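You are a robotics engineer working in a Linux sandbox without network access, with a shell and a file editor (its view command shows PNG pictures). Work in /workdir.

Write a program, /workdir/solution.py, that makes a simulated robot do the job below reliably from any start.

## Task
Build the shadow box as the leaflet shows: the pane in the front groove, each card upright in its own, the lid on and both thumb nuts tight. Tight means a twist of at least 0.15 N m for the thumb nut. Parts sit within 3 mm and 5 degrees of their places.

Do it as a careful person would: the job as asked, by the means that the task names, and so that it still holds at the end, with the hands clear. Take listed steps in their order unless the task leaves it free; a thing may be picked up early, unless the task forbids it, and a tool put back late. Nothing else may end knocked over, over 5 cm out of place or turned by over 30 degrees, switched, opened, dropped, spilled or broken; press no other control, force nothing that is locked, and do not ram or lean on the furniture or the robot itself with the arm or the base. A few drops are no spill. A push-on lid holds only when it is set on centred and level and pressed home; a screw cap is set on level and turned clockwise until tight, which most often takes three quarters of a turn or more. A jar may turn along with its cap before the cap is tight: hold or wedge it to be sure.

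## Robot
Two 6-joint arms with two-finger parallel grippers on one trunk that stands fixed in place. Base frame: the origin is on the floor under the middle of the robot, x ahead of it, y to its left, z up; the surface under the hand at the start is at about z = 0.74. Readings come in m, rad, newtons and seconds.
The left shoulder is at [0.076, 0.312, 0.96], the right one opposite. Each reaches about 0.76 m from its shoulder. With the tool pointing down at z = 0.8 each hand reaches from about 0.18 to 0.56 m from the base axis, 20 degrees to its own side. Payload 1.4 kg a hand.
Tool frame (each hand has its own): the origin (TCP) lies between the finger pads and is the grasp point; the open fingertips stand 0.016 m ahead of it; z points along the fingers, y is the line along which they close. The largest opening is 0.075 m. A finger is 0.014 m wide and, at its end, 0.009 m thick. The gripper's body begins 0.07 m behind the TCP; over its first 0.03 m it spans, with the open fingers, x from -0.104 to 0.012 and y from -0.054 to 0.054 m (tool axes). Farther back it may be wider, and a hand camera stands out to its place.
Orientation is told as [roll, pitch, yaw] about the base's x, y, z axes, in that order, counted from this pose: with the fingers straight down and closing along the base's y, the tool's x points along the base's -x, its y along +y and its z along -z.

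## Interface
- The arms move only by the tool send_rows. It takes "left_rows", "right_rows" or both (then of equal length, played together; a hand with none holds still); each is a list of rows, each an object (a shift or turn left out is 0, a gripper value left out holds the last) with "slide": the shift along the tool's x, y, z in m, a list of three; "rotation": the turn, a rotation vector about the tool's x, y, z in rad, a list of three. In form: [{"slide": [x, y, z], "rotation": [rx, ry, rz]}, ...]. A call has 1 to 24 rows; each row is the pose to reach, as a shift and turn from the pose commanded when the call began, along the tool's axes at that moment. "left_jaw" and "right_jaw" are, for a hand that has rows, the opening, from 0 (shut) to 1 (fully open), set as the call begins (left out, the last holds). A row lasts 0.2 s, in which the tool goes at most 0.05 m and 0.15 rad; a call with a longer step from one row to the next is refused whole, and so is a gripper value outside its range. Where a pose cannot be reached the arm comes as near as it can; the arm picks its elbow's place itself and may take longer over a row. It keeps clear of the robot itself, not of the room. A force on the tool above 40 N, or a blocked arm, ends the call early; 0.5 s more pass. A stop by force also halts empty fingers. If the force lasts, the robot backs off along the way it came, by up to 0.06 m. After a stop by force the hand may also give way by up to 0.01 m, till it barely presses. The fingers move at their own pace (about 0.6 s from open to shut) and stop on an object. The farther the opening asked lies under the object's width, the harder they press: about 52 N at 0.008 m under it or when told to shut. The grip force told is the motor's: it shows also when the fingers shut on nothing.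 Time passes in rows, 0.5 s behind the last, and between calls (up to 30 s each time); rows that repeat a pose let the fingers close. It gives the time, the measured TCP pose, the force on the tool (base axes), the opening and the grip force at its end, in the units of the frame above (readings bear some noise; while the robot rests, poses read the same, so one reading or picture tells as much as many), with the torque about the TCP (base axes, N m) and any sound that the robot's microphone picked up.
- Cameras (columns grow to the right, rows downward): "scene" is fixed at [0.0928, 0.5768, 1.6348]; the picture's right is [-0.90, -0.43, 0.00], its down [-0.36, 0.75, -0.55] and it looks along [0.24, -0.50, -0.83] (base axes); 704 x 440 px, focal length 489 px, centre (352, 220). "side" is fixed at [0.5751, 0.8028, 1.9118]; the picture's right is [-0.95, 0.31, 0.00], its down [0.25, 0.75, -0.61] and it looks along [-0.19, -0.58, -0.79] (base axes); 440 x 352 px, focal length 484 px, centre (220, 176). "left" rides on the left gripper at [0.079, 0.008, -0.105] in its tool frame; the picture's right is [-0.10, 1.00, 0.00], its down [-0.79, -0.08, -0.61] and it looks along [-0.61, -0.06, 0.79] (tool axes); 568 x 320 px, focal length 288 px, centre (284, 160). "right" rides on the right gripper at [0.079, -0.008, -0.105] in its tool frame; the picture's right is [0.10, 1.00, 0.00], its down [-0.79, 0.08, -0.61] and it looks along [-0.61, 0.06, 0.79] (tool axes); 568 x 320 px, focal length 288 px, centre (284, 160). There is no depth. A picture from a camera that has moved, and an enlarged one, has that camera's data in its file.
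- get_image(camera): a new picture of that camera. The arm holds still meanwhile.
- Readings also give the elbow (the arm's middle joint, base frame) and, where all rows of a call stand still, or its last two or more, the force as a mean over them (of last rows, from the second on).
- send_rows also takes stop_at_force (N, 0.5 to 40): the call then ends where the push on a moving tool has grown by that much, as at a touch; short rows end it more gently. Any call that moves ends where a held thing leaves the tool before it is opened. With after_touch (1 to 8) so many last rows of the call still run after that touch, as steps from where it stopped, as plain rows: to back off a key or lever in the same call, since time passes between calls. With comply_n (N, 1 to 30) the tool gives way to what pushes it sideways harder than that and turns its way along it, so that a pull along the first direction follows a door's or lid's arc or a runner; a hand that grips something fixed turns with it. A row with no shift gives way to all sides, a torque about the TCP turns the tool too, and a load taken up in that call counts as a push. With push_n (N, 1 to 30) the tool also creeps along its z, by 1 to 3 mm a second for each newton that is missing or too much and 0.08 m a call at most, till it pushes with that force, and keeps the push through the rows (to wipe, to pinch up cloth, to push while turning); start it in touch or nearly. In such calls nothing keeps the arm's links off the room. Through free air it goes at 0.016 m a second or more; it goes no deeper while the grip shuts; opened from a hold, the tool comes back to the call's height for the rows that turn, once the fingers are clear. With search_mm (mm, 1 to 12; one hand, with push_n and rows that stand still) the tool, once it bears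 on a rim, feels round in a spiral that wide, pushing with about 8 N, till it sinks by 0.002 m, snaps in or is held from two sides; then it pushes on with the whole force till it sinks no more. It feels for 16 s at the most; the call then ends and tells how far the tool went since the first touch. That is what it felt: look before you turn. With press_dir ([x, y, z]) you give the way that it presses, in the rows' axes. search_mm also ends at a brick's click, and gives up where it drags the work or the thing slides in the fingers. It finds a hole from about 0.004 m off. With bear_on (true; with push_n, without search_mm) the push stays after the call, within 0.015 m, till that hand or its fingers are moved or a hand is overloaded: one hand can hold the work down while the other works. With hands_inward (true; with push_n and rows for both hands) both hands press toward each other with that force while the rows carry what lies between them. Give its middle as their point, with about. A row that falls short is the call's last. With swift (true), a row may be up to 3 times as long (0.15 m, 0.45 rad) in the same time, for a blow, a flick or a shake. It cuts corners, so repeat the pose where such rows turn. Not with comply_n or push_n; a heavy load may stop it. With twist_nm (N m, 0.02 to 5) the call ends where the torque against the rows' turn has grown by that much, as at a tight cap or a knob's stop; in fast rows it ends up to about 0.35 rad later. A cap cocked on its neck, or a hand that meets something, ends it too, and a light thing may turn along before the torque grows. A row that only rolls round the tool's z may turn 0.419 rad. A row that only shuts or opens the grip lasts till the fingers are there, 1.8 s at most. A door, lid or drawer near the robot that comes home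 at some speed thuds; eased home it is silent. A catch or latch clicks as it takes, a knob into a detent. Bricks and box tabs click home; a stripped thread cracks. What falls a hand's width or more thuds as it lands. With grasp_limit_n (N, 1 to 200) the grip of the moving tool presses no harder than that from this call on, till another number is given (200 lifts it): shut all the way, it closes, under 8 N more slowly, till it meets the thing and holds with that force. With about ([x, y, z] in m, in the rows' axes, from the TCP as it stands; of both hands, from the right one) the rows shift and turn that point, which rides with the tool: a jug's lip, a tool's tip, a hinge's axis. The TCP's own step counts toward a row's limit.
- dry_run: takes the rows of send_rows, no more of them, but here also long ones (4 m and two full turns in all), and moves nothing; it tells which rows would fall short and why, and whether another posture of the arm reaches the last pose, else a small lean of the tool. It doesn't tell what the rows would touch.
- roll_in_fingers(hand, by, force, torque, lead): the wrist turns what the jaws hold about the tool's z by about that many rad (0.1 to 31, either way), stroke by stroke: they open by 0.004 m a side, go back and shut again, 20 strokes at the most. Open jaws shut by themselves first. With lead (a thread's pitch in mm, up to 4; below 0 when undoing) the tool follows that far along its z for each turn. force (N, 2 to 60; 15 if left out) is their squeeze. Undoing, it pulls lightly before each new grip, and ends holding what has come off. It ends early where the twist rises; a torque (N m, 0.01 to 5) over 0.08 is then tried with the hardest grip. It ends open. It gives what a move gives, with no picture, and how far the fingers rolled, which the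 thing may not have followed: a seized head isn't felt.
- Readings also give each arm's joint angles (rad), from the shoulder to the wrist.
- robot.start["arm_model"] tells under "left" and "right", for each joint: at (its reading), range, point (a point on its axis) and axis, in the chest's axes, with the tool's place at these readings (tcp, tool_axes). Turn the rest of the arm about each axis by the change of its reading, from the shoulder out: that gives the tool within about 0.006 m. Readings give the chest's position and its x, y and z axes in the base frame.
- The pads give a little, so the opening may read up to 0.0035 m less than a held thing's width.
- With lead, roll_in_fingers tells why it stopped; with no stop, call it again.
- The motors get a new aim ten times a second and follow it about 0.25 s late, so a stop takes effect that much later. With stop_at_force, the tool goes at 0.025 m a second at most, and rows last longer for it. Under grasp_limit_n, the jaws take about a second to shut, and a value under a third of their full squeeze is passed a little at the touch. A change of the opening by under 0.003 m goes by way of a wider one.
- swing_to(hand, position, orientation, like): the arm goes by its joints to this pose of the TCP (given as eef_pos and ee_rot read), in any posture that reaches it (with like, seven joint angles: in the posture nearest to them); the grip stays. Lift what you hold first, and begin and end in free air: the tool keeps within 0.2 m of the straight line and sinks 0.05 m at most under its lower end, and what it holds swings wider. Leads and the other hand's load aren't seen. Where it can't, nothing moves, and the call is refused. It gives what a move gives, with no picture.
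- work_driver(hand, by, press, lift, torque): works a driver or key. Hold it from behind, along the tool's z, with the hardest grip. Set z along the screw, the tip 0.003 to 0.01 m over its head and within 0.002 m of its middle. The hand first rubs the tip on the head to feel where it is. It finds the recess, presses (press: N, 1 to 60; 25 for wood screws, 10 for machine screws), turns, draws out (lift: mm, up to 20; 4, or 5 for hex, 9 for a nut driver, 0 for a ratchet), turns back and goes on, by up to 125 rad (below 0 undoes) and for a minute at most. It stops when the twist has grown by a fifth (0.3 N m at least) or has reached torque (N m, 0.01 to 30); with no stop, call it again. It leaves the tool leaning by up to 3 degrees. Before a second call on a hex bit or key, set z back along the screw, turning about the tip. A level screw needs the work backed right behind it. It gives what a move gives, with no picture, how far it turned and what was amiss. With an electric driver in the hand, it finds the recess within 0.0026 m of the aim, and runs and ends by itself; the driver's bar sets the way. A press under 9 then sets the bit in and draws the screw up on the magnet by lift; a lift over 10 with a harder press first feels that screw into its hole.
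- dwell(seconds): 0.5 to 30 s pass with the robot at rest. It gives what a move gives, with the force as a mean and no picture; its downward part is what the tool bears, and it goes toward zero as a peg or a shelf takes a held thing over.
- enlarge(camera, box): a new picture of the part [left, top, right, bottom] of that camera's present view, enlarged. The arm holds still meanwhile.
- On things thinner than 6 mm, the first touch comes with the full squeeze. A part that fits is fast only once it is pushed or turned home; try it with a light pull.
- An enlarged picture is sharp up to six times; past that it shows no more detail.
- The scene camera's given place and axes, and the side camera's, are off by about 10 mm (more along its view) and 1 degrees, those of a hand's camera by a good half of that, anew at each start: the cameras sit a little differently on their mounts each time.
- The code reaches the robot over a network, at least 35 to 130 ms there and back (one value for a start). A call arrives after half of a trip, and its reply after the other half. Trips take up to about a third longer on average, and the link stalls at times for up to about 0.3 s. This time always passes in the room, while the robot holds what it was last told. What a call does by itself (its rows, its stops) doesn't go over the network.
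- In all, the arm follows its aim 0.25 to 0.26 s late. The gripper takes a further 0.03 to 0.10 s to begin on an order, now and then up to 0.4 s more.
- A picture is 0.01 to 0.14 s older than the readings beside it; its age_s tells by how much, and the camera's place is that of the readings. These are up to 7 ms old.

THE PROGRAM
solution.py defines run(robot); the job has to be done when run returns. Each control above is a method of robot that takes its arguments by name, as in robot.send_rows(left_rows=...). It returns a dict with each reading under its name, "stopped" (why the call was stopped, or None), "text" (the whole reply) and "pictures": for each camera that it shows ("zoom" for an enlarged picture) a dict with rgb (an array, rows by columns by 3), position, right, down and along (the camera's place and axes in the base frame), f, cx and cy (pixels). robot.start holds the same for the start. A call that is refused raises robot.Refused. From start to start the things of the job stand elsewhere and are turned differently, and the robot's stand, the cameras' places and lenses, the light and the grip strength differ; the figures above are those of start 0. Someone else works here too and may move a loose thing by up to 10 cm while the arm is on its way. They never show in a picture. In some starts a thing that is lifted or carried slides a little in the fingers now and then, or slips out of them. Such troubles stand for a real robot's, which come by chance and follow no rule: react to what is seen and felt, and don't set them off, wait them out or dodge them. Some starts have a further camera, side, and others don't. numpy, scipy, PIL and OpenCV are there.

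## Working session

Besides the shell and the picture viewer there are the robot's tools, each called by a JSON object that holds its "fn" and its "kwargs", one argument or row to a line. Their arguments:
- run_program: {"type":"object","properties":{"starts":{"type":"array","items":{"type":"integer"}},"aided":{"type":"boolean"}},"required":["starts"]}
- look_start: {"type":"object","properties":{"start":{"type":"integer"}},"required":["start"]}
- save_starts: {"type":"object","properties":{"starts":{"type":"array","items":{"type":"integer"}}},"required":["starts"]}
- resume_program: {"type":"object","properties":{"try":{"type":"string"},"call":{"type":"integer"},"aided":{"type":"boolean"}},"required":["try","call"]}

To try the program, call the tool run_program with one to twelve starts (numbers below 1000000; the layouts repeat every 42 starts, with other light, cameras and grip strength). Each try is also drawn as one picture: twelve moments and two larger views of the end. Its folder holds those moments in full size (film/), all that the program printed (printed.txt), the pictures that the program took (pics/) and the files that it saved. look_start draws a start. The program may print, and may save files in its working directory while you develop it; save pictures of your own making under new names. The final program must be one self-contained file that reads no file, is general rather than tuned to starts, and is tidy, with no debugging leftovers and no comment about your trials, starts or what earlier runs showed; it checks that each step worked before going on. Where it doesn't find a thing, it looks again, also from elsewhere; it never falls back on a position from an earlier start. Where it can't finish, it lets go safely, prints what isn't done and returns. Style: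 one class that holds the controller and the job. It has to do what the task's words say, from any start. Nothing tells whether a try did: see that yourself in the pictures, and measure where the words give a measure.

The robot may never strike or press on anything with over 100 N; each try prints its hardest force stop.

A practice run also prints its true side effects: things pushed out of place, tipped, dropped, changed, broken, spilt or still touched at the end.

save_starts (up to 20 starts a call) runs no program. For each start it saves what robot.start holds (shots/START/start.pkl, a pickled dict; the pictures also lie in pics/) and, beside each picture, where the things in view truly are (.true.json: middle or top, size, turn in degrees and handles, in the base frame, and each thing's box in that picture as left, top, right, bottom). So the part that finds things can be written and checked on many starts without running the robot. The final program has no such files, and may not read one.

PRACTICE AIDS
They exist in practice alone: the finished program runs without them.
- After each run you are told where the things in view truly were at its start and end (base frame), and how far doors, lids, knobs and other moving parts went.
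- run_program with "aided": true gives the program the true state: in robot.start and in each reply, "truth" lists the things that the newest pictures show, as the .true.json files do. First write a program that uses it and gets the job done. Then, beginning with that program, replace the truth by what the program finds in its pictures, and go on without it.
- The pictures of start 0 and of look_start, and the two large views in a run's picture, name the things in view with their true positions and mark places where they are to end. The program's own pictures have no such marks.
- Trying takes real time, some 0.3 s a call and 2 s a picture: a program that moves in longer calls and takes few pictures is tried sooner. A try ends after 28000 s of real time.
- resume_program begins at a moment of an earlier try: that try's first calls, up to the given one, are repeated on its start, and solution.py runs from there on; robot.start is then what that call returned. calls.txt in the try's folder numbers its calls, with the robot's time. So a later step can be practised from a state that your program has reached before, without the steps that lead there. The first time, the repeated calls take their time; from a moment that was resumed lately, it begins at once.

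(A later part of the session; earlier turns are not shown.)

```bash
cd /workdir && cmp solution.py tmp/final_072.py && echo same; for s in 672 676 680 684 688 692 696 700 704 708; do d=runs/072_start$s; echo "$s printed=$(wc -c < $d/printed.txt) left_tool=$(grep -c 'left the tool' $d/calls.txt) thud=$(grep -c -i 'thud' $d/calls.txt) crack=$(grep -c -i 'crack' $d/calls.txt) limit=$(grep -c 'passed its limit' $d/calls.txt) torque=$(grep -c 'torque grew' $d/calls.txt)"; done; head -c 700 runs/072_start708/calls.txt; echo; grep -n -i "limit\|left the tool\|thud" runs/072_start708/calls.txt | cut -c1-260 | head
```

```text
same
672 printed=0 left_tool=0 thud=0 crack=0 limit=0 torque=0
676 printed=0 left_tool=0 thud=0 crack=0 limit=0 torque=0
680 printed=0 left_tool=0 thud=0 crack=0 limit=0 torque=0
684 printed=0 left_tool=0 thud=0 crack=0 limit=0 torque=0
688 printed=0 left_tool=0 thud=0 crack=0 limit=0 torque=0
692 printed=0 left_tool=0 thud=0 crack=0 limit=0 torque=0
696 printed=0 left_tool=0 thud=0 crack=0 limit=0 torque=0
700 printed=0 left_tool=0 thud=0 crack=0 limit=0 torque=0
704 printed=0 left_tool=0 thud=0 crack=0 limit=0 torque=0
708 printed=0 left_tool=0 thud=0 crack=0 limit=0 torque=0
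1 2.4 s send_rows
2 3.2 s send_rows
3 3.4 s get_image
4 4.7 s send_rows
5 5.5 s send_rows
6 5.7 s get_image
7 7.4 s send_rows
8 8.3 s send_rows
9 8.5 s get_image
10 10.2 s send_rows
11 11.1 s send_rows
12 11.2 s get_image
13 16.6 s send_rows
14 21.9 s send_rows
15 22.8 s send_rows
16 22.9 s get_image
17 25.4 s send_rows
18 26.3 s send_rows
19 26.5 s get_image
20 31.4 s send_rows
21 32.3 s send_rows
22 32.4 s get_image
23 34.6 s send_rows
24 35.5 s send_rows
25 35.7 s get_image
26 37.8 s send_rows
27 38.7 s send_rows
28 38.8 s get_image
29 41.3 s send_rows
30 44.5 s send_rows
31 45.3 s send_rows
32 45.5 s get_image
33 48.6 s send_rows
34 49.5 s send_rows
35 49.6 s get_image
36 51.7 s send_row
```

View /workdir/runs/072_start708/film.png

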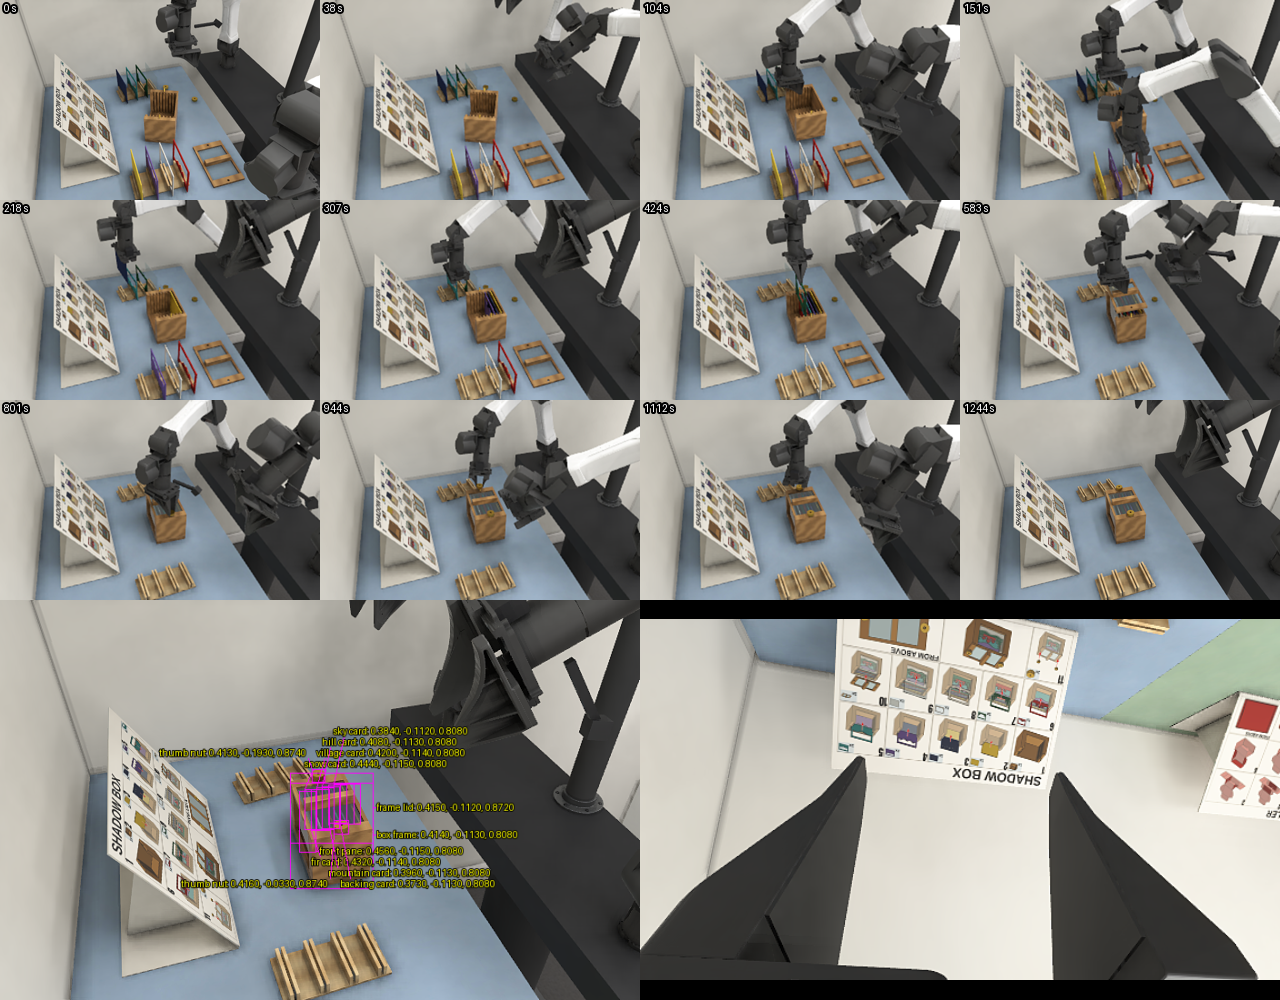

